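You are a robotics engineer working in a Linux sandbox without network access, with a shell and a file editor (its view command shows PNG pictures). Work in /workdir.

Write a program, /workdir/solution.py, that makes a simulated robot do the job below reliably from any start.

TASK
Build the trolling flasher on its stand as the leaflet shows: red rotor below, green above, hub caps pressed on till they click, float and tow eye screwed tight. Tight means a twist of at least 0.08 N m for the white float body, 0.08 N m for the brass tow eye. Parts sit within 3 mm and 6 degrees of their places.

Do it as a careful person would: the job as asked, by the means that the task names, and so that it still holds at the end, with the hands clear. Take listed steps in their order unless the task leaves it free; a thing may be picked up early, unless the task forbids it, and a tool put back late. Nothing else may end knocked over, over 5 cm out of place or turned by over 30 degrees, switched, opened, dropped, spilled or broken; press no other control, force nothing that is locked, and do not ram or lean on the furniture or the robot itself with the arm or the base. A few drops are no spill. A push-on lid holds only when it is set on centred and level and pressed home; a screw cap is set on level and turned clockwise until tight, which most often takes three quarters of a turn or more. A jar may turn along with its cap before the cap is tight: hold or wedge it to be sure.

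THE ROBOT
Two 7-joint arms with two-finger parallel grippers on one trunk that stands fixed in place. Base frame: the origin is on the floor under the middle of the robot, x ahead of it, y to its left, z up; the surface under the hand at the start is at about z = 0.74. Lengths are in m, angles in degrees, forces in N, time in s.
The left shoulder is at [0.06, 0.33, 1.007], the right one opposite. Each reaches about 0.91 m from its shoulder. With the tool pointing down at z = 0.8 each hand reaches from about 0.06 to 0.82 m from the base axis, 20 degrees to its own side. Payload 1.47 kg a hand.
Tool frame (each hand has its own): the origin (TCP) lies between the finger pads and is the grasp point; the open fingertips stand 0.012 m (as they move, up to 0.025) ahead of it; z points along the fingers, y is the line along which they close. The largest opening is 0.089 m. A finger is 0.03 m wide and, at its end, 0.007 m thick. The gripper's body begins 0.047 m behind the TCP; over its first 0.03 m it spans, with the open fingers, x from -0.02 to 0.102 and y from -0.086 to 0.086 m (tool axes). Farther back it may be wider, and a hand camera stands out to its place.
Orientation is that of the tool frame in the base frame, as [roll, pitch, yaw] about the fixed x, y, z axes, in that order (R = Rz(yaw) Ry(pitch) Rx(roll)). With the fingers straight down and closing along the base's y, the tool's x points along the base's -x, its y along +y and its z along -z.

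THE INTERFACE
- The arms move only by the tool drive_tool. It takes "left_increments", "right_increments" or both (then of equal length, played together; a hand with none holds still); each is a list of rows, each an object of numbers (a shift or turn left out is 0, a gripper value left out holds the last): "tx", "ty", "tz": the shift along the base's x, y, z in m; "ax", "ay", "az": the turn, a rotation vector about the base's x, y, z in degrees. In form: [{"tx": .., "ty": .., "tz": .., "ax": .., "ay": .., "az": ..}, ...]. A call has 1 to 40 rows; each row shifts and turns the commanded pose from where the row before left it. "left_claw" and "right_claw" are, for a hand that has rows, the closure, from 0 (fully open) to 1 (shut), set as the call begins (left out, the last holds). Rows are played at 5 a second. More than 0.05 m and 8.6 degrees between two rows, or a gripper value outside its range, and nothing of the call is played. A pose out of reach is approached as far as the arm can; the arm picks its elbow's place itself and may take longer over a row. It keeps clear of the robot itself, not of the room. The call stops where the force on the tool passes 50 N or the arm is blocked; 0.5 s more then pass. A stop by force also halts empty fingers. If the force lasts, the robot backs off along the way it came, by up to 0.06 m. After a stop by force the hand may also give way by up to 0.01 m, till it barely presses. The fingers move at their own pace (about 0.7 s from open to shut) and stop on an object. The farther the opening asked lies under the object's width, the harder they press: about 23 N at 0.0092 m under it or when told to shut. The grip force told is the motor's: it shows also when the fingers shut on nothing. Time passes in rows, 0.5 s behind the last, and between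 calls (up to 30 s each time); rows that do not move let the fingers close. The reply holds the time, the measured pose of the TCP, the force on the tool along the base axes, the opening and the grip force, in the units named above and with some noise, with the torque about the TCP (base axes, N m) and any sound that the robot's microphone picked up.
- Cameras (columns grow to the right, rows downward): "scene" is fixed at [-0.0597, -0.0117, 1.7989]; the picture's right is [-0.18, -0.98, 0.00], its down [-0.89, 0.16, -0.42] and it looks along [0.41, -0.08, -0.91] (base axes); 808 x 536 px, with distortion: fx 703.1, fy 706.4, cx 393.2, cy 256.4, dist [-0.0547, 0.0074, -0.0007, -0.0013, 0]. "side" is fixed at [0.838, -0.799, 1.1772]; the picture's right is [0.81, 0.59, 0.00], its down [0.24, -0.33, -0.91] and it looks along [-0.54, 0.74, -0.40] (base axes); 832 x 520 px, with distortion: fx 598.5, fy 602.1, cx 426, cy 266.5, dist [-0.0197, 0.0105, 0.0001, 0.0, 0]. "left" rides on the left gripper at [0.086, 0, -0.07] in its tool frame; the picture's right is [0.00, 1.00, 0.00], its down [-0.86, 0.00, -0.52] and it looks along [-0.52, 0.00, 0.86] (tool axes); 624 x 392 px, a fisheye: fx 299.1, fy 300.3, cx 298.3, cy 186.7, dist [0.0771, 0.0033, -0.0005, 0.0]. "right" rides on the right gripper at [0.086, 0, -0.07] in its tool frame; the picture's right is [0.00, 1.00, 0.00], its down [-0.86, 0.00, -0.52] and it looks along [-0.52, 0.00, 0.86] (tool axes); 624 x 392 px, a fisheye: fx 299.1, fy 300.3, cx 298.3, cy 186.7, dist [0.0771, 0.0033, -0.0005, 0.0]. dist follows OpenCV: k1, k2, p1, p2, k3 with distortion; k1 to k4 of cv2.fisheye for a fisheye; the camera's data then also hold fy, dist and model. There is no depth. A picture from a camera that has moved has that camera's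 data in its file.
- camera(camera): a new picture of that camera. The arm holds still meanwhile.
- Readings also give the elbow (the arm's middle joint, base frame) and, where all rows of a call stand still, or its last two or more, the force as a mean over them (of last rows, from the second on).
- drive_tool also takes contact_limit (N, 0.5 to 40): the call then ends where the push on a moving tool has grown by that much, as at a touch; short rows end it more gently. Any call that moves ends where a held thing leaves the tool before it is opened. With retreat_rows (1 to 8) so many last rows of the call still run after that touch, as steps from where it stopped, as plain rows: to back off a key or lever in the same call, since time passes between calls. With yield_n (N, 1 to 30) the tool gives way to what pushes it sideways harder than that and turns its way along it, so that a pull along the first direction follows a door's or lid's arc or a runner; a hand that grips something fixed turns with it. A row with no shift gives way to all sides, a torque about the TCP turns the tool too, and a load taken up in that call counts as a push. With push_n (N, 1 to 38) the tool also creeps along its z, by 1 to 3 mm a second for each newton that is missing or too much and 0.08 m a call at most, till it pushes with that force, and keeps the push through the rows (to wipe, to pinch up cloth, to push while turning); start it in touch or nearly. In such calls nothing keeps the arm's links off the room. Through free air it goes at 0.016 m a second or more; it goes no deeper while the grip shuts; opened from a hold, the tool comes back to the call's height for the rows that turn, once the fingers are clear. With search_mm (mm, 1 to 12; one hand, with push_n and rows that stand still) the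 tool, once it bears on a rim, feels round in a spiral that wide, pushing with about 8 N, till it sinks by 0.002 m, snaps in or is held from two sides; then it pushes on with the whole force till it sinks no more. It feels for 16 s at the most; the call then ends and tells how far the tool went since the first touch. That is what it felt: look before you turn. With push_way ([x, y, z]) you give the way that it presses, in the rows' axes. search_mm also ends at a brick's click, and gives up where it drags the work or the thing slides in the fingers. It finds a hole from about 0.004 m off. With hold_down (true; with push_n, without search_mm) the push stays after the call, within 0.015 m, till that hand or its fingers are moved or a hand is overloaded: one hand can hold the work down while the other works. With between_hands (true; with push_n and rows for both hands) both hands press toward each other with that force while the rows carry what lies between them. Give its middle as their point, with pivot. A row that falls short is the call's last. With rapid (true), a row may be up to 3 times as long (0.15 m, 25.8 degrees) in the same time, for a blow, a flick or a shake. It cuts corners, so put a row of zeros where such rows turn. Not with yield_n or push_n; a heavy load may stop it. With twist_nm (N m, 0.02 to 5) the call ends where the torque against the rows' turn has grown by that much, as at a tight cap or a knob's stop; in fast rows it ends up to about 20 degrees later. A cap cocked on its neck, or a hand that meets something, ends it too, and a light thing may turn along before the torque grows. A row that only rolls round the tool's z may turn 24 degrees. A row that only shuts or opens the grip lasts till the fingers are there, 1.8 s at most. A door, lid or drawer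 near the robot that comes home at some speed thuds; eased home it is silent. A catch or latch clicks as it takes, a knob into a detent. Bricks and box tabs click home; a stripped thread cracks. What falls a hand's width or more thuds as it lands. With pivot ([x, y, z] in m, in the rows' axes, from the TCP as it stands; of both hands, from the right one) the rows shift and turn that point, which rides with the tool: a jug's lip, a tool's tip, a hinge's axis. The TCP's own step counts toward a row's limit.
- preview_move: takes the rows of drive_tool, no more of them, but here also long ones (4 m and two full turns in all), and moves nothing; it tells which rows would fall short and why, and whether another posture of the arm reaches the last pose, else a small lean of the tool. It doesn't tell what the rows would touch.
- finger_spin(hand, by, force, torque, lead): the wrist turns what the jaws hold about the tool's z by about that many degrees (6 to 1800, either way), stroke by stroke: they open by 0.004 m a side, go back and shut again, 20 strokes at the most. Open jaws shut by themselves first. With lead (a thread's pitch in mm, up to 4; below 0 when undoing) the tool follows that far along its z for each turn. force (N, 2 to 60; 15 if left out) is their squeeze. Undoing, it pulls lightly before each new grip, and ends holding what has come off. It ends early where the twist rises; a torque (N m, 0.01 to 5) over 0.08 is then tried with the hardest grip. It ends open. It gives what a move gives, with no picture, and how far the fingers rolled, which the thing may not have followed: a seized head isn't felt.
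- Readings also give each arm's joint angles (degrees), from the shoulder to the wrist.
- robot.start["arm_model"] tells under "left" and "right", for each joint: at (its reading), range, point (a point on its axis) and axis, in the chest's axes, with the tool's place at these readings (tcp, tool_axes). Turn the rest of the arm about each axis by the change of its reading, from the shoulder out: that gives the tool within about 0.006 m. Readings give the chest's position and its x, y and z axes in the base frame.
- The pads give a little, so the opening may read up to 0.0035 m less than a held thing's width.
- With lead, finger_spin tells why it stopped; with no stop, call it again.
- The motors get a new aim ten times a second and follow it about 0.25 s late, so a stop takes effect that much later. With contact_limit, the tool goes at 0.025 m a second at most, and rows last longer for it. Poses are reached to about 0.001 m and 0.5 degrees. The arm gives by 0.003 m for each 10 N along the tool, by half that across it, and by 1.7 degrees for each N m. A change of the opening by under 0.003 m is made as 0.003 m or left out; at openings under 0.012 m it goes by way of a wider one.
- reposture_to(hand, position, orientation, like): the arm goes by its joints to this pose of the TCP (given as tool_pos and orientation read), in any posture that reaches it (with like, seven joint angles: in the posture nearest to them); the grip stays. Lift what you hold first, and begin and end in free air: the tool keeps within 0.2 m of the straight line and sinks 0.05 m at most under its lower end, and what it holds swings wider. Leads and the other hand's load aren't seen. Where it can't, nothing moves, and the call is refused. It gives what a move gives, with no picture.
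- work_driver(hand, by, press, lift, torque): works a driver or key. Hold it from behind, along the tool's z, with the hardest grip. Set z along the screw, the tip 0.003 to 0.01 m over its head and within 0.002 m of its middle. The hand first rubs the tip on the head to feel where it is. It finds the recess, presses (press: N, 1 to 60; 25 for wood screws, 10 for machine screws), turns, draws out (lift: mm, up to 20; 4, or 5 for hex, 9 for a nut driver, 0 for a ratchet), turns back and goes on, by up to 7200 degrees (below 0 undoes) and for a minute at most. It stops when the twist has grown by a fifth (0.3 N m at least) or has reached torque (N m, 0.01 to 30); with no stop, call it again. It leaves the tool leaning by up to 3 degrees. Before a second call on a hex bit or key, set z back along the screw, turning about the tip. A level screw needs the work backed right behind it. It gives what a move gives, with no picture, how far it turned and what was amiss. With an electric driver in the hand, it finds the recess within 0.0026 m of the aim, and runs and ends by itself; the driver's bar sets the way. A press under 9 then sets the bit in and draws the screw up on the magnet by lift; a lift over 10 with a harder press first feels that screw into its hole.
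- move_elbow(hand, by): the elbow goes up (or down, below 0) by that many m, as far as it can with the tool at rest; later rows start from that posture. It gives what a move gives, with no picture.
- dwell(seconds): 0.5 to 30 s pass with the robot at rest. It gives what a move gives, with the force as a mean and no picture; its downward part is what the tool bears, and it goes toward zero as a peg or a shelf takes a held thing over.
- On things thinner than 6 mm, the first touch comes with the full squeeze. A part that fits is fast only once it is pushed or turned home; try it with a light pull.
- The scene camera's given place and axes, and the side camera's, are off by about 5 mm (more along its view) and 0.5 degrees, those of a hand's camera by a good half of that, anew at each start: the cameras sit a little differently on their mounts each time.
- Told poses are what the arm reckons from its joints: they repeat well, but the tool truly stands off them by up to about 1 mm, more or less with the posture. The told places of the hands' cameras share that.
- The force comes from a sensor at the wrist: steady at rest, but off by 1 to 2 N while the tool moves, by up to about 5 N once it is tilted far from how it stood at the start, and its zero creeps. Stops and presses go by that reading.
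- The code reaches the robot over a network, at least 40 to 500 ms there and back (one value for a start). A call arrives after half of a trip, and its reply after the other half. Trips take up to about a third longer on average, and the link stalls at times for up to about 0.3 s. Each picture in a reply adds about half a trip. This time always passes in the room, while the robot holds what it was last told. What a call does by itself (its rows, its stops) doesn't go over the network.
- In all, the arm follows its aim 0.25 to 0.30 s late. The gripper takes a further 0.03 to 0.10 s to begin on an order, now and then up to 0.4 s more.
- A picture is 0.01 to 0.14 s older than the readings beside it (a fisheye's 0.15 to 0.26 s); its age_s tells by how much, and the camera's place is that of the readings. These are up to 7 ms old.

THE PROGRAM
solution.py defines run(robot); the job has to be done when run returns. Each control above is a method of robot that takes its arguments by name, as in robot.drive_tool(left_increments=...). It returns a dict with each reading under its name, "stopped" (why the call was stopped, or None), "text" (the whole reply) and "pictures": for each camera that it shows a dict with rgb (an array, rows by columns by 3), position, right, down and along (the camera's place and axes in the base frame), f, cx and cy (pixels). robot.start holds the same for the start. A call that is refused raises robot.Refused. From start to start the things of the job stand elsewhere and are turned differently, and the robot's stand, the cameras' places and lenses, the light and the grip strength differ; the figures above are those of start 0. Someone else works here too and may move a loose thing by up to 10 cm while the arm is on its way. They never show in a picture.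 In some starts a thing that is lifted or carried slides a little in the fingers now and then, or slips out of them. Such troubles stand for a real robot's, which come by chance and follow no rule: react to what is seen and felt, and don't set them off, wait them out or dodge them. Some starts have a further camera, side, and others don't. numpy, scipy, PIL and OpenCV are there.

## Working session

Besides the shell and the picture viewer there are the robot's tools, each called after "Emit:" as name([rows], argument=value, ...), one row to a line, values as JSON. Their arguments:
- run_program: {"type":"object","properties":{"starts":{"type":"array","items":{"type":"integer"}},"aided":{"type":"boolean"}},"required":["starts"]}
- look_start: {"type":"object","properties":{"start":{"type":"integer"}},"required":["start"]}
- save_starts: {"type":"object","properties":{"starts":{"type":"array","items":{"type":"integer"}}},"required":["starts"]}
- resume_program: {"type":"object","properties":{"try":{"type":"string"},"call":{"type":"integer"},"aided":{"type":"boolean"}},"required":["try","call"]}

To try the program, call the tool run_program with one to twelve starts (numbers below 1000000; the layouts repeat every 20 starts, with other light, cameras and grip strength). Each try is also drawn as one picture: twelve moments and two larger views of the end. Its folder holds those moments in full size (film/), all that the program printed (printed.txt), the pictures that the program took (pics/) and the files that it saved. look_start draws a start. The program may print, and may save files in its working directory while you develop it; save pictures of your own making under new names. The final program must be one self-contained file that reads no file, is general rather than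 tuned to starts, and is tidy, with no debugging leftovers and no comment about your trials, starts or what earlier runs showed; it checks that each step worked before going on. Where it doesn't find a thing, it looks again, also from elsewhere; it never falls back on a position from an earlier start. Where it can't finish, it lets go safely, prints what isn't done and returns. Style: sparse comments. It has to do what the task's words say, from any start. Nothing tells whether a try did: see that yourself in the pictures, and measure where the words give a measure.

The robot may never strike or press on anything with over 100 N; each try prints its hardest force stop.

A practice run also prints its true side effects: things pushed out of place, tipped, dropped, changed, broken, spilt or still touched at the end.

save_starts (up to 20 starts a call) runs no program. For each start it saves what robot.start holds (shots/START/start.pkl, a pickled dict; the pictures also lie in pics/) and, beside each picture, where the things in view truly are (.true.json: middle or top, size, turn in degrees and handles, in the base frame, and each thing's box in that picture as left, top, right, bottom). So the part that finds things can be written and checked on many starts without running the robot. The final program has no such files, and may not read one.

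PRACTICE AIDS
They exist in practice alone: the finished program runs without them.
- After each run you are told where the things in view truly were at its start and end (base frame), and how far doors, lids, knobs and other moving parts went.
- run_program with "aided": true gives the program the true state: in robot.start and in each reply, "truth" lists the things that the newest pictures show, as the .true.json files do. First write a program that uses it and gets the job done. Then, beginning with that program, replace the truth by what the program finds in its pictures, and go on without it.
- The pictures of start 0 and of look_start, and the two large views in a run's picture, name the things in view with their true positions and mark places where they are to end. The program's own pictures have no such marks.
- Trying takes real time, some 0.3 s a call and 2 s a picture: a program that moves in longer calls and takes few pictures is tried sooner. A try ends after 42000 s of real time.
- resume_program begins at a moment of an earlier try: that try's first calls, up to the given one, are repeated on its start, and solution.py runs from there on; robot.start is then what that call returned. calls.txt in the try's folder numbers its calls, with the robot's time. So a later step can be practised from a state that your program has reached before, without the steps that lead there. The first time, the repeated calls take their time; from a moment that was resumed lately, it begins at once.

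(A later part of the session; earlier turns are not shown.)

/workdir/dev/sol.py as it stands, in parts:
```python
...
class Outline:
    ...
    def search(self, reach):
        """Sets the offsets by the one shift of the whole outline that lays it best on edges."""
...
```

```bash
cd /workdir; grep -n "=====" runs/012_start0/notes.txt | awk '{print $1,$2,$5,$6,$7,$8,$9}' | tr '\n' ';' | cut -c1-2500; echo; cat dev/calls.py; grep -n "stroke\|tightening" runs/012_start0/notes.txt | cut -c1-170 | head -50
```

```text
2:[30 t41 step 0 keel [] ;8:[41 t89 step 0 keel ['left'] ;18:[54 t108 step 1 bead [] ;24:[64 t128 step 1 bead ['right'] ;34:[81 t154 step 2 red hub [];40:[91 t174 step 2 red hub ['left'];57:[111 t219 step 3 red vane [];63:[122 t247 step 3 red vane ['left'];68:[133 t267 step 3 red vane ['right'];78:[148 t290 step 4 red vane [];84:[158 t309 step 4 red vane ['left'];94:[174 t331 step 5 red vane [];100:[186 t352 step 5 red vane ['left'];110:[201 t374 step 6 red vane [];116:[213 t397 step 6 red vane ['left'];134:[230 t423 step 6 red vane [];138:[236 t433 step 7 red cap [];144:[247 t454 step 7 red cap ['left'];159:[262 t476 step 8 float [] ;165:[272 t495 step 8 float ['right'] ;171:[283 t515 step 8 float ['left'] ;217:[367 t827 step 8 float [] ;223:[397 t874 step 8 float [] ;234:[432 t963 step 8 float [] ;246:[466 t1041 step 8 float [] ;250:[470 t1070 step 9 bead [] ;256:[480 t1091 step 9 bead ['left'] ;268:[496 t1121 step 10 green hub [];274:[506 t1140 step 10 green hub ['right'];285:[522 t1165 step 11 green vane [];291:[535 t1189 step 11 green vane ['right'];300:[550 t1211 step 12 green vane [];306:[561 t1230 step 12 green vane ['right'];315:[575 t1249 step 13 green vane [];321:[587 t1274 step 13 green vane ['right'];327:[600 t1296 step 13 green vane ['left'];333:[630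 t1338 step 13 green vane [];342:[644 t1391 step 13 green vane ['right'];347:[655 t1412 step 13 green vane ['left'];368:[680 t1480 step 14 green vane [];374:[690 t1498 step 14 green vane ['right'];380:[700 t1516 step 14 green vane ['left'];392:[746 t1590 step 14 green vane [];401:[761 t1649 step 14 green vane ['left'];412:[775 t1672 step 15 green cap [];418:[785 t1690 step 15 green cap ['right'];436:[802 t1724 step 16 bead [] ;443:[816 t1753 step 16 bead ['left'] ;458:[834 t1795 step 16 bead [] ;462:[839 t1808 step 17 eye [] ;468:[849 t1830 step 17 eye ['right'] ;475:[861 t1852 step 17 eye ['left'] ;

import sys; sys.path.insert(0,'/workdir/dev')
from util import *
L=readlog('/workdir/runs/'+sys.argv[1])
for n in range(int(sys.argv[2]),min(int(sys.argv[3])+1,len(L))):
    name,a,r,t=L[n]
    if name=='camera': continue
    if not isinstance(r,dict): print(n,name,'REFUSED',r[:100]); continue
    h=a.get('hand') or next((h for h in HANDS if h+'_increments' in a),'left'); rows=a.get(h+'_increments',[])
    d=sum((np.array([x.get(k,0) for k in('tx','ty','tz','ax','ay','az')]) for x in rows),np.zeros(6))
    o={k[:9]:(round(v,2) if isinstance(v,float) else v) for k,v in a.items() if k not in(h+'_increments','hand','position','orientation','like','push_way')}
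    f=lambda v,k=1:' '.join(f'{x:.{k}f}' for x in v)
    print(n,f"t{r['time']:.1f}",h[0],name[:5],len(rows),f(d[:3]/MM),'|',f(d[3:],0),o or '','-> p',f(np.array(r[h+'_tool_pos'])/MM),'yaw',f"{r[h+'_orientation'][2]:.0f}",'F',f(r[h+'_wrist_force']),'M',f(r[h+'_moment'],3),'o',f"{r[h+'_opening']/MM:.1f}",'STOP' if r['stopped'] else '')
183:[296 t545 c89] stroke 0 90.0 0.02 [0.4 0.8 3.5] 4.8 [427.64 -62.82 938.95]
184:[301 t570 c89] stroke 1 90.0 -0.01 [0.2 0.9 3.3] 4.8 [428.34 -63.22 938.65]
185:[306 t596 c89] stroke 2 90.0 0.02 [-0.3 -0.4 2.8] 4.8 [429.64 -63.82 939.25]
186:[311 t623 c89] stroke 3 90.0 0.02 [-0.7 -0.6 2.9] 5.3 [431.14 -64.22 938.85]
187:[316 t648 c89] stroke 4 90.0 0.03 [-1. -0.6 3. ] 5.3 [432.14 -64.92 938.55]
188:[321 t674 c90] stroke 5 90.0 0.04 [-1.5 -0.9 2.8] 5.3 [433.14 -65.62 938.85]
189:[326 t699 c90] stroke 6 90.0 0.02 [-2.6 0.7 2.1] 5.5 [434.44 -65.52 938.65]
190:[331 t724 c90] stroke 7 90.0 0.02 [-3. 1. 4.1] 5.5 [435.14 -66.62 938.75]
192:[337 t754 c90] tightening 56.49 0.0 [-0.1 0.3 2.6] 4.8
193:[338 t756 c90] tightening 60.49 0.0 [0.1 0.4 2.8] 4.8
194:[339 t758 c90] tightening 64.49 0.01 [0.1 0.2 2.9] 4.8
195:[340 t760 c90] tightening 68.49 -0.02 [ 0. -0.1 2.4] 4.8
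196:[341 t762 c90] tightening 72.49 0.0 [0.1 0.5 3. ] 4.8
197:[342 t765 c90] tightening 76.49 0.01 [-0.1 0.2 2.9] 4.8
198:[343 t767 c90] tightening 80.49 0.01 [0.1 0.3 2.6] 4.8
199:[344 t769 c90] tightening 84.49 0.01 [-0.4 0.6 3.2] 4.8
200:[345 t771 c90] tightening 88.49 0.01 [-0.1 0.5 3.1] 4.8
201:[346 t773 c90] tightening 92.49 -0.0 [-0.2 1.3 2.7] 4.8
202:[346 t773 c90] stroke 8 92.49 -0.0 [-0.2 1.3 2.7] 4.8 [427.44 -63.02 938.85]
204:[351 t797 c90] tightening 29.08 0.01 [0.4 0.9 2.6] 4.8
205:[352 t799 c90] tightening 33.08 0.0 [0. 1. 2.6] 4.8
206:[353 t801 c90] tightening 37.08 0.01 [0.4 0.9 3.1] 4.8
207:[354 t803 c90] tightening 41.08 0.03 [0.4 0.7 2.4] 4.8
208:[355 t805 c90] tightening 45.08 0.02 [0.5 0.9 3.2] 4.8
209:[356 t808 c90] tightening 49.08 0.01 [-0.1 0.9 3.3] 4.8
210:[357 t810 c90] tightening 53.08 0.02 [0.2 1.3 2.9] 4.8
211:[358 t812 c90] tightening 57.08 0.02 [0.5 1.1 3.3] 4.8
212:[359 t814 c90] tightening 61.08 0.02 [0.4 0.2 3. ] 4.8
213:[360 t816 c90] tightening 65.08 0.02 [-0.5 0.7 2.7] 4.8
214:[360 t816 c90] stroke 9 65.08 0.02 [-0.5 0.7 2.7] 4.8 [426.84 -62.52 938.65]
494:[881 t1912 c315] stroke 0 90.0 0.03 [0.3 0.9 2.1] 4.0 [388.3 31.12 994.69]
495:[886 t1936 c315] stroke 1 90.0 0.02 [0.3 0.8 2.8] 4.0 [388.4 30.52 994.59]
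496:[891 t1962 c315] stroke 2 90.0 0.02 [-0.1 0.5 3. ] 4.0 [388.8 29.52 994.79]
497:[896 t1991 c315] stroke 3 90.0 0.01 [-0.7 1.5 3.1] 4.0 [389.1 28.32 994.39]
498:[901 t2019 c315] stroke 4 90.0 0.01 [-0.2 0.9 3.1] 4.0 [389.1 27.92 994.59]
499:[906 t2045 c316] stroke 5 90.0 0.02 [-0.3 0.9 3.1] 4.0 [389.3 26.82 994.39]
500:[911 t2072 c316] stroke 6 90.0 0.02 [-0.2 1.4 2.4] 4.0 [389. 26.02 994.39]
501:[916 t2098 c316] stroke 7 90.0 -0.0 [-0.4 1.1 -0.7] 4.0 [389.7 26.22 993.79]
503:[921 t2120 c316] tightening 0.87 0.04 [0. 0.9 1.9] 4.0
504:[922 t2122 c316] tightening 4.87 0.05 [-0.1 0.8 2. ] 4.0
505:[923 t2124 c316] tightening 8.87 0.07 [-0.2 1.2 2.4] 4.0
506:[924 t2126 c316] tightening 12.87 0.08 [-0.4 1.6 2.5] 4.0
507:[925 t2128 c316] tightening 16.87 0.09 [-0.2 1.2 2.5] 4.0
508:[926 t2130 c316] tightening 20.87 0.11 [-0.6 1.1 2.1] 4.0
509:[927 t2132 c316] tightening 24.87 0.12 [0.3 1.3 2.3] 4.0
510:[928 t2134 c316] tightening 28.87 0.13 [-0.1 1.1 2.1] 4.0
```

```bash
cd /workdir; cat src/d_view.py src/b_shape.py
```

```text
# ------------------------------------------------------------------ vision

LUMA_CHROMA = np.array([[0.3, 0.5, 0.2], [1.0, -1.0, 0.0], [0.35, 0.35, -0.7]], np.float32)


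# Colours as lines in the plane of log(red / green) and log(blue / green), with the mat's colour as the reference.
MAT_TINT = np.array([-0.14, -0.16, 4.58], np.float32)
TINTS = {MAT: [(-0.16, -0.16), (-0.1, -0.16)],
         GREY: [(0.02, -0.02), (0.12, -0.15)],
         WOOD: [(0.18, -0.3), (0.28, -0.43)],
         GREEN: [(-0.27, -0.3), (-1.2, -0.75), (-0.6, -1.2), (-0.2, -0.45)],
         RED: [(0.6, -0.12), (1.6, -0.25), (1.4, -0.7), (0.75, -0.25)],
         PINK: [(0.38, 0.02), (0.8, 0.22), (1.5, 0.55)],
         GOLD: [(0.15, -0.7), (0.2, -1.7), (0.48, -1.5), (0.33, -0.7)],
         ORANGE: [(0.5, -0.5), (0.8, -0.9)]}


def tint_table():
    grid = np.stack(np.meshgrid(*[(np.arange(256) - 128) / 64] * 2, indexing='ij'), -1)
    far = np.full((256, 256, HOLE + 1), 99.0)
    for colour, line in TINTS.items():
        for a, b in itertools.pairwise(np.array(line)):
            s = np.clip((grid - a) @ (b - a) / norm(b - a) ** 2, 0, 1)
            far[..., colour] = np.minimum(far[..., colour], np.linalg.norm(grid - a - s[..., None] * (b - a), axis=2))
    share = np.exp((far.min(2, keepdims=True) - far) / 0.025)
    return (share / share.sum(2, keepdims=True)).astype(np.float32)


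TINT_TABLE = tint_table()


def tints(rgb):
    log = np.log(cv2.GaussianBlur(rgb.astype(np.float32), (0, 0), 0.6) + 8)
    return np.dstack([log[..., 0] - log[..., 1], log[..., 2] - log[..., 1], log[..., 1]])


def colour_cast(images):
    t = np.vstack([tints(rgb)[::4, ::4].reshape(-1, 3) for rgb in images])
    mat = (t[:, 0] < -0.04) & (t[:, 0] > -0.35) & (np.abs(t[:, 1] + 0.16) < 0.15) & (t[:, 2] > 3.8)
    return np.median(t[mat], 0) - MAT_TINT if mat.sum() > 200 else np.zeros(3, np.float32)


def sample(image, uv):
    flat = uv.reshape(-1, 1, 2).astype(np.float32)
    flat = np.pad(flat, ((0, -len(flat) % 64), (0, 0), (0, 0))).reshape(-1, 64, 2)
    out = cv2.remap(image, flat, None, cv2.INTER_LINEAR, borderMode=cv2.BORDER_REPLICATE)
    return out.reshape(-1, *image.shape[2:])[:uv.size // 2].reshape(*uv.shape[:-1], *image.shape[2:])


class View:
    """A picture with the camera's pose. `hands` and `blockers` are (shape, pose) pairs known to stand in it."""

    def __init__(self, picture, cast=0.0):
        axes = np.array([picture['right'], picture['down'], picture['along']], float).T
        self.T = pose(Rotation.from_matrix(axes).as_matrix(), picture['position'])
        self.focal = np.array([picture['f'], picture['fy']], float)
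        self.centre = np.array([picture['cx'], picture['cy']], float)
        self.dist = np.array(picture['dist'], float)
        self.fisheye = picture['model'] == 'fisheye'
        self.rgb = np.asarray(picture['rgb'])
        self.size = np.array(self.rgb.shape[1::-1])
        self.signal = cv2.GaussianBlur(self.rgb.astype(np.float32), (0, 0), 0.5) @ LUMA_CHROMA.T
        self.cast, self.hands, self.blockers, self.trim = cast, [], [], np.zeros(3)
        self.claimed = np.zeros(self.rgb.shape[:2], np.uint16)

    def codes(self):
        t = tints(self.rgb) - self.cast
        t = t * [64, 64, 255 / 0.4] + [128.5, 128.5, -3.6 * 255 / 0.4]
        glare = np.minimum(self.rgb[..., 0] - 222.0, self.rgb[..., 1] - 185.0) * 12
        return np.clip(np.dstack([t, glare]), 0, 255).astype(np.uint8)

    def share(self, colours, at=...):
        """How far pixels belong to the colours. Glare counts as brass."""
        a, b, light, glare = np.moveaxis(self.codes[at], -1, 0)
        pale = np.equal(colours, PALE)
        share = TINT_TABLE[a, b, np.where(pale, GREY, colours)] * np.where(pale, light / np.float32(255), 1)
        return np.maximum(share, np.equal(colours, GOLD) * glare / np.float32(255))

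    def free(self, colours, at=...):
        return self.claimed[at] >> colours & 1 == 0

    @property
    def eye(self):
        return self.T[:3, 3]

    def stretch(self, t):
        k, s = self.dist, t * t
        if self.fisheye:
            return 1 + s * (k[0] + s * (k[1] + s * (k[2] + s * k[3])))
        return 1 + s * (k[0] + s * k[1])

    def project(self, points):
        q = (points - self.eye) @ self.T[:3, :3]
        r = np.hypot(q[..., 0], q[..., 1]) + 1e-12
        t = np.arctan2(r, q[..., 2])
        t = np.minimum(t, 1.6) if self.fisheye else np.tan(np.minimum(t, 1.0))
        return q[..., :2] * (t * self.stretch(t) / r)[..., None] * self.focal + self.centre

    def rays(self, uv):
        xy = (np.asarray(uv, float) - self.centre) / self.focal
        r = np.hypot(xy[..., 0], xy[..., 1]) + 1e-12
        t = r
        for _ in range(10):
            t = r / self.stretch(t)
        t = t if self.fisheye else np.arctan(t)
        return np.concatenate([xy * (np.sin(t) / r)[..., None], np.cos(t)[..., None]], -1) @ self.T[:3, :3].T

    def on_level(self, uv, z):
        ray = self.rays(uv)
        return self.eye + ray * ((z - self.eye[2]) / np.minimum(ray[..., 2], -1e-3))[..., None]

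    def shows(self, points, margin=3, sunk=0.8 * MM):
        uv = self.project(points)
        ok = ((uv > margin) & (uv < self.size - 1 - margin)).all(-1)
        for shape, T in self.hands + self.blockers:
            eye, local = apply(inv(T), self.eye), apply(inv(T), points)
            near = ok & (np.linalg.norm(np.cross(unit(local - eye), shape.middle - eye), axis=1) < shape.radius)
            if near.any():
                ok[near] = ~shape.hides(eye, local[near], -sunk)
        return ok

    def cover(self, shape, T, samples=1500):
        """Pixels that the shape covers, its colour there, and the area (square mm) that each stands for."""
        uv = self.project(apply(T, shape.vertices))
        size = norm(apply(T, shape.middle) - self.eye) / self.focal[0]
        step = max(1, round(shape.radius / size / math.sqrt(samples)))
        low, high = np.maximum(uv.min(0) - 2, 0) // step * step, np.minimum(uv.max(0) + 3, self.size)
        uv = np.mgrid[int(low[0]):max(int(high[0]), int(low[0])):step, int(low[1]):max(int(high[1]), int(low[1])):step]
        uv = uv.reshape(2, -1).T
        rays = self.rays(uv)
        depths = shape.depths(apply(inv(T), self.eye), rays @ T[:3, :3])
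        i = np.flatnonzero(np.isfinite(depths.min(1)))
        i = i[self.shows(self.eye + rays[i] * depths[i].min(1)[:, None])]
        return uv[i], shape.colours[depths[i].argmin(1)], (step * size / MM) ** 2

    def agreement(self, uv, colours):
        u, v = np.clip(uv[..., 0], 0, self.size[0] - 1), np.clip(uv[..., 1], 0, self.size[1] - 1)
        counts = self.free(colours, (v, u)) & (u == uv[..., 0]) & (v == uv[..., 1])
        return counts * (2 * self.share(colours, (v, u)) - 1)

    def claim(self, shape, T):
        """Marks the shape's pixels as explained."""
        for vertices, colour in shape.solids:
            points = apply(T, vertices)
            if ((points - self.eye) @ self.T[:3, 2]).min() > 0.01:
                mask = np.zeros(self.rgb.shape[:2], np.uint8)
                hull = cv2.convexHull(self.project(points).round().astype(np.int32))
                cv2.polylines(cv2.fillConvexPoly(mask, hull, 1), [hull], True, 1, 4)
                for c in {PINK: (PINK, RED), GREY: (GREY, PALE), PALE: (PALE, GOLD), ORANGE: (ORANGE, GOLD)}.get(colour, (colour,)):
                    self.claimed[mask > 0] |= 1 << c


class Outline:
    """The edges of a shape that a view shows, and where the picture has them."""

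    def __init__(self, view, shape, T):
        eye = apply(inv(T), view.eye)
        ray = unit(shape.edge - eye)
        f1, f2 = (ray * shape.n1).sum(1), (ray * shape.n2).sum(1)
        limb = f1 * f2 < 0
        i = np.flatnonzero(limb | (shape.sharp & (np.maximum(f1, f2) < -0.12)))
        i = i[np.abs((ray[i] * shape.along[i]).sum(1)) < 0.95]
        i = i[~shape.hides(eye, shape.edge[i])]
        self.possible = shape.weight[i].sum()
        i = i[view.shows(apply(T, shape.edge[i]))]
        side = unit(np.cross(shape.along[i], ray[i]))
        side *= np.where((side * (shape.n1[i] + shape.n2[i])).sum(1) < 0, -1, 1)[:, None]
        self.view, self.index = view, i
        self.points, self.side = shape.edge[i], side
        self.colour, self.weight = shape.edge_colour[i], shape.weight[i]
        self.outer = limb[i] & ~shape.hides(eye, self.points + side * 0.7 * MM, 1.0)
        self.uv = view.project(apply(T, self.points))
        self.tangent = unit(view.project(apply(T, self.points + shape.along[i] * 0.1 * MM)) - self.uv)
        self.across = self.tangent[:, ::-1] * [1, -1]
        step = ((view.project(apply(T, self.points + side * 0.1 * MM)) - self.uv) * self.across).sum(1)
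        self.across *= np.sign(step)[:, None]
        self.scale = np.abs(step) / (0.1 * MM)

    def measure(self, reach):
        """Sets each point's offset (pixels) to the likeliest edge within reach, and that edge's strength."""
        s = np.arange(-reach - 1.5, reach + 1.6, 0.5)
        line = self.uv[:, None] + self.across[:, None] * s[:, None]
        colours = sum(sample(self.view.signal, line + k * self.tangent[:, None]) for k in (-1, 0, 1)) / 3
        slope = np.linalg.norm(colours[:, 3:] - colours[:, :-3], axis=2) / (0.4 + colours[:, 2:-1, 0] / 200)
        s = (s[3:] + s[:-3])[1:-1] / 2
        before, here, after = slope[:, :-2], slope[:, 1:-1], slope[:, 2:]
        merit = np.where((here >= before) & (here > after), np.sqrt(here), 0) * np.exp(-(s / reach) ** 2)
        k = merit.argmax(1)
        n = np.arange(len(k))
        a, b, c = before[n, k], here[n, k], after[n, k]
        self.offset = s[k] + np.clip(0.25 * (a - c) / np.minimum(a - 2 * b + c, -1e-6), -0.3, 0.3)
        self.strength = np.where(merit[n, k] > 0, np.clip((b - 3) / 15, 0, 1), 0)

    def search(self, reach):
        """Sets the offsets by the one shift of the whole outline that lays it best on edges."""
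        s = np.arange(-1.5 * reach - 2, 1.5 * reach + 2.1, 0.5)
        colours = sample(self.view.signal, self.uv[:, None] + self.across[:, None] * s[:, None])
        slope = np.linalg.norm(colours[:, 3:] - colours[:, :-3], axis=2) / (0.4 + colours[:, 2:-1, 0] / 200)
        shifts = np.mgrid[-reach:reach + 1, -reach:reach + 1].reshape(2, -1).T
        offsets = shifts @ self.across.T
        found = np.clip((slope - 3) / 15, 0, 1)[np.arange(len(slope)), ((offsets - s[0] - 0.5) * 2).astype(int)]
        merit = found @ (self.weight * np.where(self.outer | (self.colour == HOLE), 1, 0.5))
        best = (merit * (1 - 0.1 * (shifts ** 2).sum(1) / reach ** 2)).argmax()
        self.offset, self.strength = offsets[best], found[best]



# ------------------------------------------------------------------ shapes

def box(x, y, z):
    return np.array(list(itertools.product(x, y, z)), float)


def lathe(*profile, sides=32):
    a = np.linspace(0, 2 * np.pi, sides, endpoint=False)
    return np.vstack([np.c_[r * np.cos(a), r * np.sin(a), np.full(sides, z)] for r, z in profile])


def oblong(x, y, z):
    return np.array([[x[0], y[0], z], [x[1], y[0], z], [x[1], y[1], z], [x[0], y[1], z]], float)


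class Shape:
    """Convex solids (vertices in mm, colour), with the rims of holes drawn on them."""

    def __init__(self, solids, rims=(), spacing=1.5):
        self.solids, self.planes, self.rims, edges, skin = [], [], rims, [], []
        rng = np.random.default_rng(0)
        for vertices, colour in solids:
            V = vertices * MM
            hull = ConvexHull(V)
            eq = hull.equations
            self.solids.append((V[hull.vertices], colour))
            self.planes.append(eq[np.unique(np.round(eq, 5) + 0.0, axis=0, return_index=True)[1]])
            for i, corners in enumerate(hull.simplices):
                for k, j in enumerate(hull.neighbors[i]):
                    bend = eq[i, :3] @ eq[j, :3]
                    if j > i and bend < 0.9999:
                        a, b = V[np.delete(corners, k)]
                        edges.append((a, b, eq[i, :3], eq[j, :3], bend < 0.6, colour))
            tri = V[hull.simplices]
            area = np.linalg.norm(np.cross(tri[:, 1] - tri[:, 0], tri[:, 2] - tri[:, 0]), axis=1) / 2
            count = int(area.sum() / (2 * spacing * MM) ** 2) + 20
            face = np.searchsorted(np.cumsum(area), (np.arange(count) + 0.5) * area.sum() / count)
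            points = np.einsum('ij,ijk->ik', rng.dirichlet([1, 1, 1], count), tri[face])
            skin.append(np.c_[points, eq[face, :3], np.full((count, 2), (colour, area.sum() / count))])
        for loop, normal in rims:
            for a, b in zip(loop * MM, np.roll(loop, 1, 0) * MM):
                edges.append((a, b, normal, normal, True, HOLE))
        rows = []
        for a, b, n1, n2, sharp, colour in edges:
            count = max(1, round(norm(b - a) / (spacing * MM)))
            weight = min(1.0, norm(b - a) / (spacing * MM))
            for s in (np.arange(count) + 0.5) / count:
                rows.append(np.r_[a + s * (b - a), unit(b - a), n1, n2, sharp, colour, weight])
        self.starts = np.cumsum([0] + [len(p) for p in self.planes[:-1]])
        self.planes = np.vstack(self.planes)
        rows, skin = np.array(rows), np.vstack(skin)
        rows = rows[self.distance(rows[:, :3]) > -0.1 * MM]
        skin = skin[self.distance(skin[:, :3] + skin[:, 3:6] * 0.1 * MM) > 0]
        self.edge, self.along, self.n1, self.n2 = rows[:, :3], rows[:, 3:6], rows[:, 6:9], rows[:, 9:12]
        self.sharp, self.edge_colour, self.weight = rows[:, 12] > 0, rows[:, 13].astype(int), rows[:, 14]
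        self.skin, self.spacing = skin, spacing
        self.colours = np.array([colour for _, colour in solids])
        self.vertices = np.vstack([v for v, _ in self.solids])
        self.middle = (self.vertices.min(0) + self.vertices.max(0)) / 2
        self.half = self.vertices.max(0) - self.middle
        self.radius = np.linalg.norm(self.vertices - self.middle, axis=1).max()
        cloud = np.vstack([self.vertices, self.edge[self.sharp], skin[:, :3]])
        self.cloud = cloud[np.sort(np.unique(np.round(cloud / (2 * spacing * MM)), axis=0, return_index=True)[1])]

    def distance(self, points):
        d = points @ self.planes[:, :3].T + self.planes[:, 3]
        return np.maximum.reduceat(d, self.starts, axis=1).min(1)

    def nearest(self, points, reach):
        """Least distance of the points from the shape, up to `reach`."""
        points = points[(np.abs(points - self.middle) < self.half + max(reach, 0)).all(1)]
        return min(reach, self.distance(points).min()) if len(points) else reach

    def depths(self, eye, rays):
        """How far each ray from the eye runs before it meets each solid."""
        slope = rays @ self.planes[:, :3].T
        t = -(self.planes[:, :3] @ eye + self.planes[:, 3] + 0.02 * MM) / np.where(slope == 0, 1e-12, slope)
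        enter = np.maximum.reduceat(np.where(slope < 0, t, 0), self.starts, axis=1)
        leave = np.minimum.reduceat(np.where(slope < 0, 9, t), self.starts, axis=1)
        return np.where(enter < leave, enter, np.inf)

    def hides(self, eye, points, beyond=-0.25 * MM):
        """Whether the ray from the eye meets the shape before (or up to `beyond` behind) each point."""
        return self.depths(eye, unit(points - eye)).min(1) < np.linalg.norm(points - eye, axis=1) + beyond


def joined(bodies):
    """One shape out of several (shape, pose) pairs."""
    return Shape([(apply(T, v) / MM, colour) for shape, T in bodies for v, colour in shape.solids],
                 [(apply(T, loop * MM) / MM, T[:3, :3] @ side) for shape, T in bodies for loop, side in shape.rims])
```

```bash
cd /workdir; python - <<'E'
import re,glob,collections
for f in sorted(glob.glob('runs/012_*/notes.txt')):
    out=[]; kind=None
    for l in open(f):
        m=re.search(r'step \d+ (.*?) \[',l)
        if m: kind=m[1]
        m=re.search(r'before descent \[(.*?)\] entry (\S+)',l)
        if m: entry=float(m[2]); out.append([kind.split()[-1][:3]+f'{entry:.0f}'])
        m=re.search(r'\] (down|searched|down again) \[(.*?)\]',l)
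        if m: out[-1].append(round(float(m[2].split()[2]),1))
    print(f.split('/')[1], ' | '.join(' '.join(map(str,o)) for o in out))
E
```

```text
012_start0 kee16 -1.1 | bea55 1.2 | hub43 36.8 36.8 36.7 | van10 -0.7 | van10 -0.3 | van10 1.0 | van10 10.8 1.9 1.9 | cap19 0.4 | flo9 5.9 | bea67 61.2 0.5 0.5 | hub55 -0.4 | van10 -0.1 | van10 0.8 | van10 9.9 9.6 8.5 | van10 4.9 0.1 -1.8 | van10 1.2 | cap31 2.6 | bea21 14.6 14.2 13.6 | eye9 6.6 5.9 5.9
012_start1 kee16 -0.8 | bea55 49.2 0.6 0.6 | hub43 37.2 -0.1 -0.2 | van10 0.2 | van10 -0.5 | van10 13.2 13.2 13.2 | van10 14.2 13.8 13.5 | van10 15.9 15.6 15.6 | van10 -0.9 | van10 -0.9 | cap19 19.5 13.6 13.6 | flo9 5.7 | bea67 59.7 59.9 60.0 | hub55 -1.3 | van10 -0.2 | van10 -0.4 | van10 -0.3 | van10 -0.6 | cap31 2.2 | bea21 1.2 | eye9 5.5
012_start10 kee16 0.4 | bea55 49.5 1.1 1.1 | hub43 37.1 0.5 0.4 | van10 -0.6 | van10 -0.1 | van10 0.0 | van10 -0.3 | cap19 2.3 | flo9 5.6 | bea67 65.3 -0.1 -0.1 | hub55 49.0 48.5 48.5 | van10 0.2 | van10 -0.3 | van10 -0.1 | van10 -0.2 | cap31 1.9 | bea21 0.9 | eye9 6.7 6.5 6.6 | eye9 6.1 5.7 5.7
012_start13 kee16 -0.2 | bea55 55.8 0.9 0.6 | hub43 0.1 | van10 -0.2 | van10 0.4 | van10 0.3 | van10 0.1 | cap19 13.1 13.8 13.2 | flo9 5.8 | bea67 -0.2 | hub55 48.5 -0.2 -0.3 | van10 0.2 | van10 0.8 | van10 0.7 | van10 -0.1 | cap31 2.7 | bea21 13.9 13.9 13.8 | eye9 6.4 5.6 5.7
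012_start4 kee16 0.1 | bea55 49.2 49.2 48.4 | hub43 37.3 25.7 26.1 | van10 -0.3 | van10 -0.3 | van10 0.2 | van10 0.5 | cap19 13.1 13.1 13.4 | flo9 5.5 | bea67 63.1 63.1 62.9 | bea67 65.5 65.5 65.5 | bea67 55.1 -0.3 -0.6 | hub55 48.4 48.1 48.1 | van10 0.6 | van10 0.5 | van10 0.3 | van10 -0.6 | cap31 30.8 30.9 30.8 | cap31 31.2 31.4 31.1 | cap31 31.4 31.5 31.5 | cap31 24.4 1.9 1.8 | bea21 14.1 14.0 14.1 | eye9 8.8 8.6 8.6 | eye9 8.7 9.0 9.1 | eye9 8.9 8.6 8.7 | eye9 8.9 8.6 8.7 | eye9 8.6 8.4 8.5 | eye9 8.8 8.8 8.8
012_start7 kee16 -1.4 | bea55 49.6 0.9 0.9 | hub43 1.0 | van10 0.2 | van10 -0.1 | van10 0.6 | van10 8.7 8.1 8.2 | van10 5.5 4.5 4.6 | van10 -0.6 | cap19 13.4 2.3 2.3 | flo9 6.1 5.6 5.6 | bea67 -0.1 | hub55 54.6 54.9 54.6 | hub55 49.3 49.6 49.5 | van10 -0.2 | van10 -0.6 | van10 -0.8 | van10 0.1 | cap31 25.2 25.5 25.2 | bea21 14.5 14.5 14.6 | eye9 7.3 7.2 7.2 | eye9 10.0 9.9 10.0 | eye9 7.1 6.8 6.9 | eye9 6.8 6.5 6.4
```

```bash
cd /workdir; python dev/calls.py 012_start0 876 893 | cut -c1-200; python dev/calls.py 012_start0 914 930 | cut -c1-200
```

```text
877 t1881.6 l drive 1 -0.9 -0.3 -2.1 | -0 -1 -0  -> p 388.4 29.9 1001.6 yaw -151 F 0.5 1.0 -0.6 M -0.140 0.070 0.000 o 4.0 
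878 t1884.0 l drive 9 0.1 0.1 -14.0 | 0 -0 -0 {'contact_l': 6} -> p 388.1 29.6 995.5 yaw -151 F 0.5 0.5 -0.5 M -0.100 0.100 -0.010 o 4.0 STOP
879 t1901.5 l drive 2 0.0 0.0 0.0 | 0 0 0 {'push_n': 6, 'search_mm': 3} -> p 389.1 27.6 994.8 yaw -152 F 0.3 1.2 4.9 M -0.080 0.030 0.010 o 4.0 
880 t1903.0 l drive 3 0.0 0.0 -7.9 | 0 0 0 {'contact_l': 6} -> p 389.1 27.1 994.8 yaw -151 F 0.6 0.7 -0.9 M -0.080 0.080 -0.020 o 4.0 STOP
881 t1912.3 l drive 30 2.3 3.3 -1.5 | 0 0 -90 {'twist_nm': 0.05} -> p 389.7 30.8 994.4 yaw 119 F 0.3 0.9 2.1 M -0.020 0.040 0.010 o 4.0 
882 t1913.6 l drive 1 0.0 0.0 0.0 | 0 0 0 {'left_claw': 0.57} -> p 389.5 30.6 993.6 yaw 119 F 0.5 0.7 -1.0 M -0.090 0.060 0.000 o 38.1 
883 t1919.2 l drive 23 0.9 -5.6 1.5 | -1 -1 180  -> p 390.5 24.7 995.0 yaw -61 F 0.7 0.7 -1.1 M -0.090 0.090 0.000 o 38.1 
884 t1920.6 l drive 1 0.0 0.0 0.0 | 0 0 0 {'left_claw': 1.0} -> p 391.0 25.2 994.7 yaw -61 F 1.0 0.6 -1.0 M -0.070 0.110 -0.010 o 4.0 
885 t1931.5 l drive 40 -3.1 3.8 -1.5 | 1 0 -120 {'twist_nm': 0.05} -> p 387.3 28.2 994.3 yaw 179 F 0.1 0.6 2.8 M -0.060 0.090 0.010 o 4.0 
886 t1936.4 l drive 20 2.2 1.8 0.0 | 0 0 -60 {'twist_nm': 0.05} -> p 389.8 30.2 994.3 yaw 119 F 0.3 0.8 2.8 M -0.060 0.110 0.010 o 4.0 
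887 t1937.9 l drive 1 0.0 0.0 0.0 | 0 0 0 {'left_claw': 0.57} -> p 390.6 29.9 993.2 yaw 119 F 0.6 0.5 -0.7 M -0.060 0.070 -0.010 o 38.1 
888 t1943.4 l drive 23 0.9 -5.6 1.5 | -1 -1 180  -> p 391.5 24.1 995.0 yaw -61 F 0.9 0.5 -0.7 M -0.060 0.120 -0.010 o 38.1 
889 t1944.9 l drive 1 0.0 0.0 0.0 | 0 0 0 {'left_claw': 1.0} -> p 391.6 24.1 994.9 yaw -61 F 1.2 0.6 -0.5 M -0.070 0.130 -0.010 o 4.0 
890 t1957.5 l drive 40 -3.1 3.8 -1.5 | 1 0 -120 {'twist_nm': 0.05} -> p 387.5 27.2 994.4 yaw 179 F -0.3 0.8 3.0 M -0.050 0.150 0.020 o 4.0 
891 t1962.4 l drive 20 2.2 1.8 0.0 | 0 0 -60 {'twist_nm': 0.05} -> p 390.2 29.2 994.5 yaw 119 F -0.1 0.5 3.0 M -0.010 0.120 0.010 o 4.0 
892 t1963.9 l drive 1 0.0 0.0 0.0 | 0 0 0 {'left_claw': 0.57} -> p 390.2 29.3 993.4 yaw 119 F 0.6 0.8 -0.7 M -0.110 0.070 -0.010 o 38.1 
893 t1969.4 l drive 23 0.9 -5.6 1.5 | -1 -1 180  -> p 391.2 24.0 995.0 yaw -61 F 0.7 0.5 -0.5 M -0.050 0.090 -0.010 o 38.1 
914 t2080.6 l drive 1 0.0 0.0 0.0 | 0 0 0 {'left_claw': 1.0} -> p 391.9 20.7 994.1 yaw -61 F 0.1 0.8 -0.8 M -0.120 0.060 0.010 o 4.0 
915 t2093.1 l drive 40 -3.1 3.8 -1.5 | 1 0 -120 {'twist_nm': 0.05} -> p 389.2 23.5 993.7 yaw 179 F 0.3 1.1 3.3 M -0.120 0.040 0.020 o 4.0 
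916 t2098.0 l drive 20 2.2 1.8 0.0 | 0 0 -60 {'twist_nm': 0.05} -> p 391.1 25.9 993.5 yaw 119 F -0.4 1.1 -0.7 M -0.050 0.050 0.010 o 4.0 
917 t2099.7 l drive 1 0.0 0.0 0.0 | 0 0 0 {'left_claw': 0.57} -> p 391.1 25.9 993.5 yaw 119 F 0.3 0.8 -0.8 M -0.100 0.030 0.000 o 38.1 
918 t2105.2 l drive 23 0.9 -5.6 1.5 | -1 -1 180  -> p 391.8 19.2 994.4 yaw -61 F 0.5 1.1 -1.1 M -0.150 0.060 0.010 o 38.1 
919 t2106.6 l drive 1 0.0 0.0 0.0 | 0 0 0 {'left_claw': 1.0} -> p 392.7 20.1 994.8 yaw -61 F 0.5 0.9 -0.9 M -0.110 0.040 0.010 o 4.0 
920 t2117.7 l drive 40 -3.1 3.8 -1.5 | 1 0 -120 {'twist_nm': 0.05} -> p 388.7 21.3 994.6 yaw -149 F 0.2 1.3 0.2 M -0.160 0.060 0.000 o 4.0 STOP
921 t2119.8 l drive 6 0.4 6.3 -1.3 | -2 -0 -4 {'twist_nm': 0.12} -> p 389.7 27.4 994.6 yaw -153 F 0.0 0.9 1.9 M -0.130 0.080 0.050 o 4.0 
922 t2121.9 l drive 6 -0.0 0.2 0.0 | 0 0 -4 {'twist_nm': 0.12} -> p 389.3 27.4 994.6 yaw -157 F -0.1 0.8 2.0 M -0.190 0.090 0.060 o 4.0 
923 t2124.0 l drive 6 -0.0 0.2 0.0 | 0 0 -4 {'twist_nm': 0.12} -> p 389.3 26.9 994.7 yaw -160 F -0.2 1.2 2.4 M -0.140 0.080 0.080 o 4.0 
924 t2126.1 l drive 6 0.0 0.2 0.0 | 0 0 -4 {'twist_nm': 0.12} -> p 389.4 27.1 994.7 yaw -164 F -0.4 1.6 2.5 M -0.180 0.060 0.090 o 4.0 
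925 t2128.2 l drive 6 0.0 0.2 0.0 | 0 0 -4 {'twist_nm': 0.12} -> p 389.6 27.2 994.7 yaw -168 F -0.2 1.2 2.5 M -0.130 0.080 0.100 o 4.0 
926 t2130.2 l drive 6 0.0 0.2 0.0 | 0 0 -4 {'twist_nm': 0.12} -> p 389.8 27.7 994.8 yaw -173 F -0.6 1.1 2.1 M -0.130 0.010 0.120 o 4.0 
927 t2132.3 l drive 6 0.0 0.2 0.0 | 0 0 -4 {'twist_nm': 0.12} -> p 389.9 27.9 994.8 yaw -177 F 0.3 1.3 2.3 M -0.160 0.140 0.130 o 4.0 
928 t2134.4 l drive 6 0.1 0.2 0.0 | 0 0 -4 {'twist_nm': 0.12} -> p 389.6 27.4 994.7 yaw 180 F -0.1 1.1 2.1 M -0.090 0.060 0.140 o 4.0 
929 t2135.7 l drive 1 0.0 0.0 0.0 | 0 0 0 {'left_claw': 0.9} -> p 389.4 27.5 993.5 yaw 179 F 0.5 0.8 -0.9 M -0.110 0.070 0.000 o 7.9 
930 t2137.0 l drive 2 -0.2 -0.1 35.0 | 0 0 0  -> p 389.0 27.6 1028.2 yaw 179 F 0.2 0.8 -0.8 M -0.110 0.010 0.000 o 7.9 
```

```bash
cd /workdir; sed -n '215,250p' runs/012_start0/notes.txt | cut -c1-200; ls runs/012_start0/show_0[34]* | tail -32 | head -24 | xargs -n1 basename | tr '\n' ' '
```

```text
[367 t827 c91] on tower float [-0.62 -0.51 2.65] [ 0.2 -0.65 3.15] 0.89 0.75
[367 t827 c91] SETBACK Setback the float is not in its place
[367 t827 c91] ======== step 8 float []
[372 t840 c93] spun? ((-3639.53), (0.12), (0.07)) ((-3291.84), (0.13), (0.06)) [-0.47 -1.44 11.99]
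[372 t840 c93] sight [-2.46 -3.33 4.76] [-0.4 -0.57 -0.92] apart [-2.34 2.73 -2.85] 0.13 0.07
[372 t840 c93] SETBACK Lost the stand is not as it was
[397 t874 c95] stand refitted -102.25 -264.25 [0.39 0.03]
[397 t874 c124] survey [0.39 0.03] -1.41 [('green hub', [249, -374, 748], 0, 2855), ('green cap', [366, -325, 754], 0, 1599), ('green vane', [501, -437, 768], 19, 1402), ('green vane', [330, -392, 761
[397 t874 c124] ======== step 8 float []
[401 t912 c126] spun? ((3389.95), (0.93), (0.36)) ((2408.37), (0.83), (0.28)) [ -0.67 0.15 -11.3 ]
[401 t912 c126] sight [ 0.42 -0.8 1.72] [-0.41 1.05 -1.57] apart [-0.41 3.62 -0.15] 0.94 0.37
[401 t912 c126] on tower float [-0.71 -2.58 1.29] [ 0.08 -0.8 -1.77] 0.92 0.58
[401 t912 c127] plan 0.26 right width 5 q 0.26 lean 0.44 set model
[401 t912 c127] making way for right
[403 t922 c127] posture off [ 34.5 2.8 13. 110.5 -0.7 67.2 -127.6] [ 47.33 2.72 -0. 110.5 -0.06 67.22 -127.9 ]
[404 t922 c127] last look [0.44 1.04 0.33] 0.52 0.75 0.3
[404 t922 c127] SETBACK Lost the float has been moved
[404 t922 c127] making way for left
[432 t963 c153] survey [0.39 0.03] -1.41 [('green hub', [249, -374, 748], 0, 2711), ('green cap', [366, -325, 754], 0, 1939), ('green vane', [455, -486, 750], 175, 1198), ('green vane', [501, -437, 76
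[432 t963 c153] ======== step 8 float []
[433 t992 c153] posture off [ 6.4 2.6 12.4 132.3 46.2 63.6 -19.6] [ 18.68 2.5 0.25 132.31 46.65 63.91 -19.72]
[435 t997 c153] posture off [ 12. -1.9 16.9 138.7 40.5 43.6 73.7] [ 29.39 -1.96 -0.24 138.95 39.62 43.31 74.69]
[436 t997 c155] spun? ((3340.40), (0.93), (0.35)) ((2400.33), (0.83), (0.28)) [ -1.11 0.2 -11.21]
[436 t997 c155] sight [-0.36 -1. 1.07] [-0.7 1.01 -1.33] apart [0.27 3.53 0.51] 0.93 0.35
[436 t997 c155] on tower float [-0.66 -2.29 1.45] [ 0.3 -0.69 -0.8 ] 0.91 0.52
[436 t997 c156] plan 0.26 right width 5 q 0.26 lean 0.53 set model
[436 t997 c156] making way for right
[439 t1006 c156] last look [0.54 0.7 0.4 ] 0.31 0.54 0.19
[439 t1006 c156] SETBACK Lost the float has been moved
[439 t1006 c156] making way for left
[466 t1041 c179] survey [0.39 0.03] -1.41 [('green hub', [247, -373, 747], 0, 2277), ('green cap', [366, -325, 754], 0, 1477), ('green vane', [501, -437, 768], 20, 1219), ('green vane', [332, -394, 76
[466 t1041 c179] ======== step 8 float []
[470 t1070 c180] spun? ((3287.46), (0.93), (0.34)) ((2476.67), (0.84), (0.30)) [ -0.78 -0.03 -10.91]
[470 t1070 c180] sight [-0.31 -1.5 1.22] [-0.67 0.73 -1.01] apart [-0.1 3.68 -0.05] 0.93 0.34
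[470 t1070 c180] on tower float [-0.69 -2.53 1.31] [ 0.63 -0.66 3.14] 0.91 0.54
[470 t1070 c180] ======== step 9 bead []
show_0367_048_placed_float.jpg show_0372_049_no_tower.jpg show_0401_050_placed_float.jpg show_0404_051_last_look.jpg show_0436_052_placed_float.jpg show_0439_053_last_look.jpg show_0470_054_placed_float.jpg show_0474_055_examine_bead.jpg show_0476_056_last_look.jpg show_0485_057_aim_bead.jpg show_0488_058_aim_bead.jpg show_0496_059_placed_bead.jpg 
```

```bash
cd /workdir; python - <<'E'
import cv2,numpy as np
d='runs/012_start0/'
ims=[cv2.imread(d+f) for f in ('show_0367_048_placed_float.jpg','show_0372_049_no_tower.jpg','show_0404_051_last_look.jpg','show_0439_053_last_look.jpg','show_0436_052_placed_float.jpg')]
ims=[cv2.resize(i,(int(i.shape[1]*330/i.shape[0]),330)) for i in ims]
a=np.hstack(ims[:2]); b=np.hstack(ims[2:])
cv2.imwrite('tmp/m.jpg',np.vstack([a,b]))
E
python dev/calls.py 012_start0 360 372 | cut -c1-170
```

```text
360 t815.9 l drive 6 -0.0 0.0 0.0 | 0 0 -4 {'twist_nm': 0.12} -> p 427.8 -62.6 939.3 yaw -40 F -0.5 0.7 2.7 M -0.210 0.050 0.030 o 4.8 
361 t817.2 l drive 1 0.0 0.0 0.0 | 0 0 0 {'left_claw': 0.84} -> p 427.7 -62.5 938.2 yaw -40 F 0.1 0.7 -0.5 M -0.100 0.030 0.010 o 14.1 
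362 t822.8 l drive 23 1.3 0.1 1.5 | -2 -2 180  -> p 429.4 -62.1 940.4 yaw 140 F 0.0 1.5 0.0 M -0.200 0.000 0.010 o 14.1 
363 t824.1 l drive 1 0.0 0.0 0.0 | 0 0 0 {'left_claw': 1.0} -> p 429.2 -62.3 939.9 yaw 140 F 0.3 1.3 -0.2 M -0.120 -0.010 0.010 o 4.8 
364 t825.8 l drive 1 0.0 0.0 0.0 | 0 0 0 {'left_claw': 0.89} -> p 429.2 -62.3 939.9 yaw 140 F 0.2 0.9 -0.2 M -0.130 0.040 0.010 o 9.9 
365 t827.0 l drive 2 -0.3 -0.3 35.0 | -0 0 0  -> p 428.7 -62.4 975.1 yaw 140 F 0.3 0.6 -0.4 M -0.090 0.060 0.010 o 9.9 
368 t830.0 l drive 1 0.0 0.0 0.0 | 0 0 0 {'left_claw': 0.0} -> p 428.9 -62.2 975.1 yaw 140 F 0.2 1.1 -0.3 M -0.160 0.040 0.010 o 88.9 
369 t837.0 l repos 0 0.0 0.0 0.0 | 0 0 0  -> p 431.1 -3.4 915.5 yaw -154 F -4.5 -4.5 -1.7 M -0.290 0.050 0.400 o 88.0 
371 t839.6 l repos 0 0.0 0.0 0.0 | 0 0 0  -> p 425.9 -25.2 898.6 yaw -121 F 0.2 1.1 0.0 M -0.160 0.040 -0.030 o 88.9 
```

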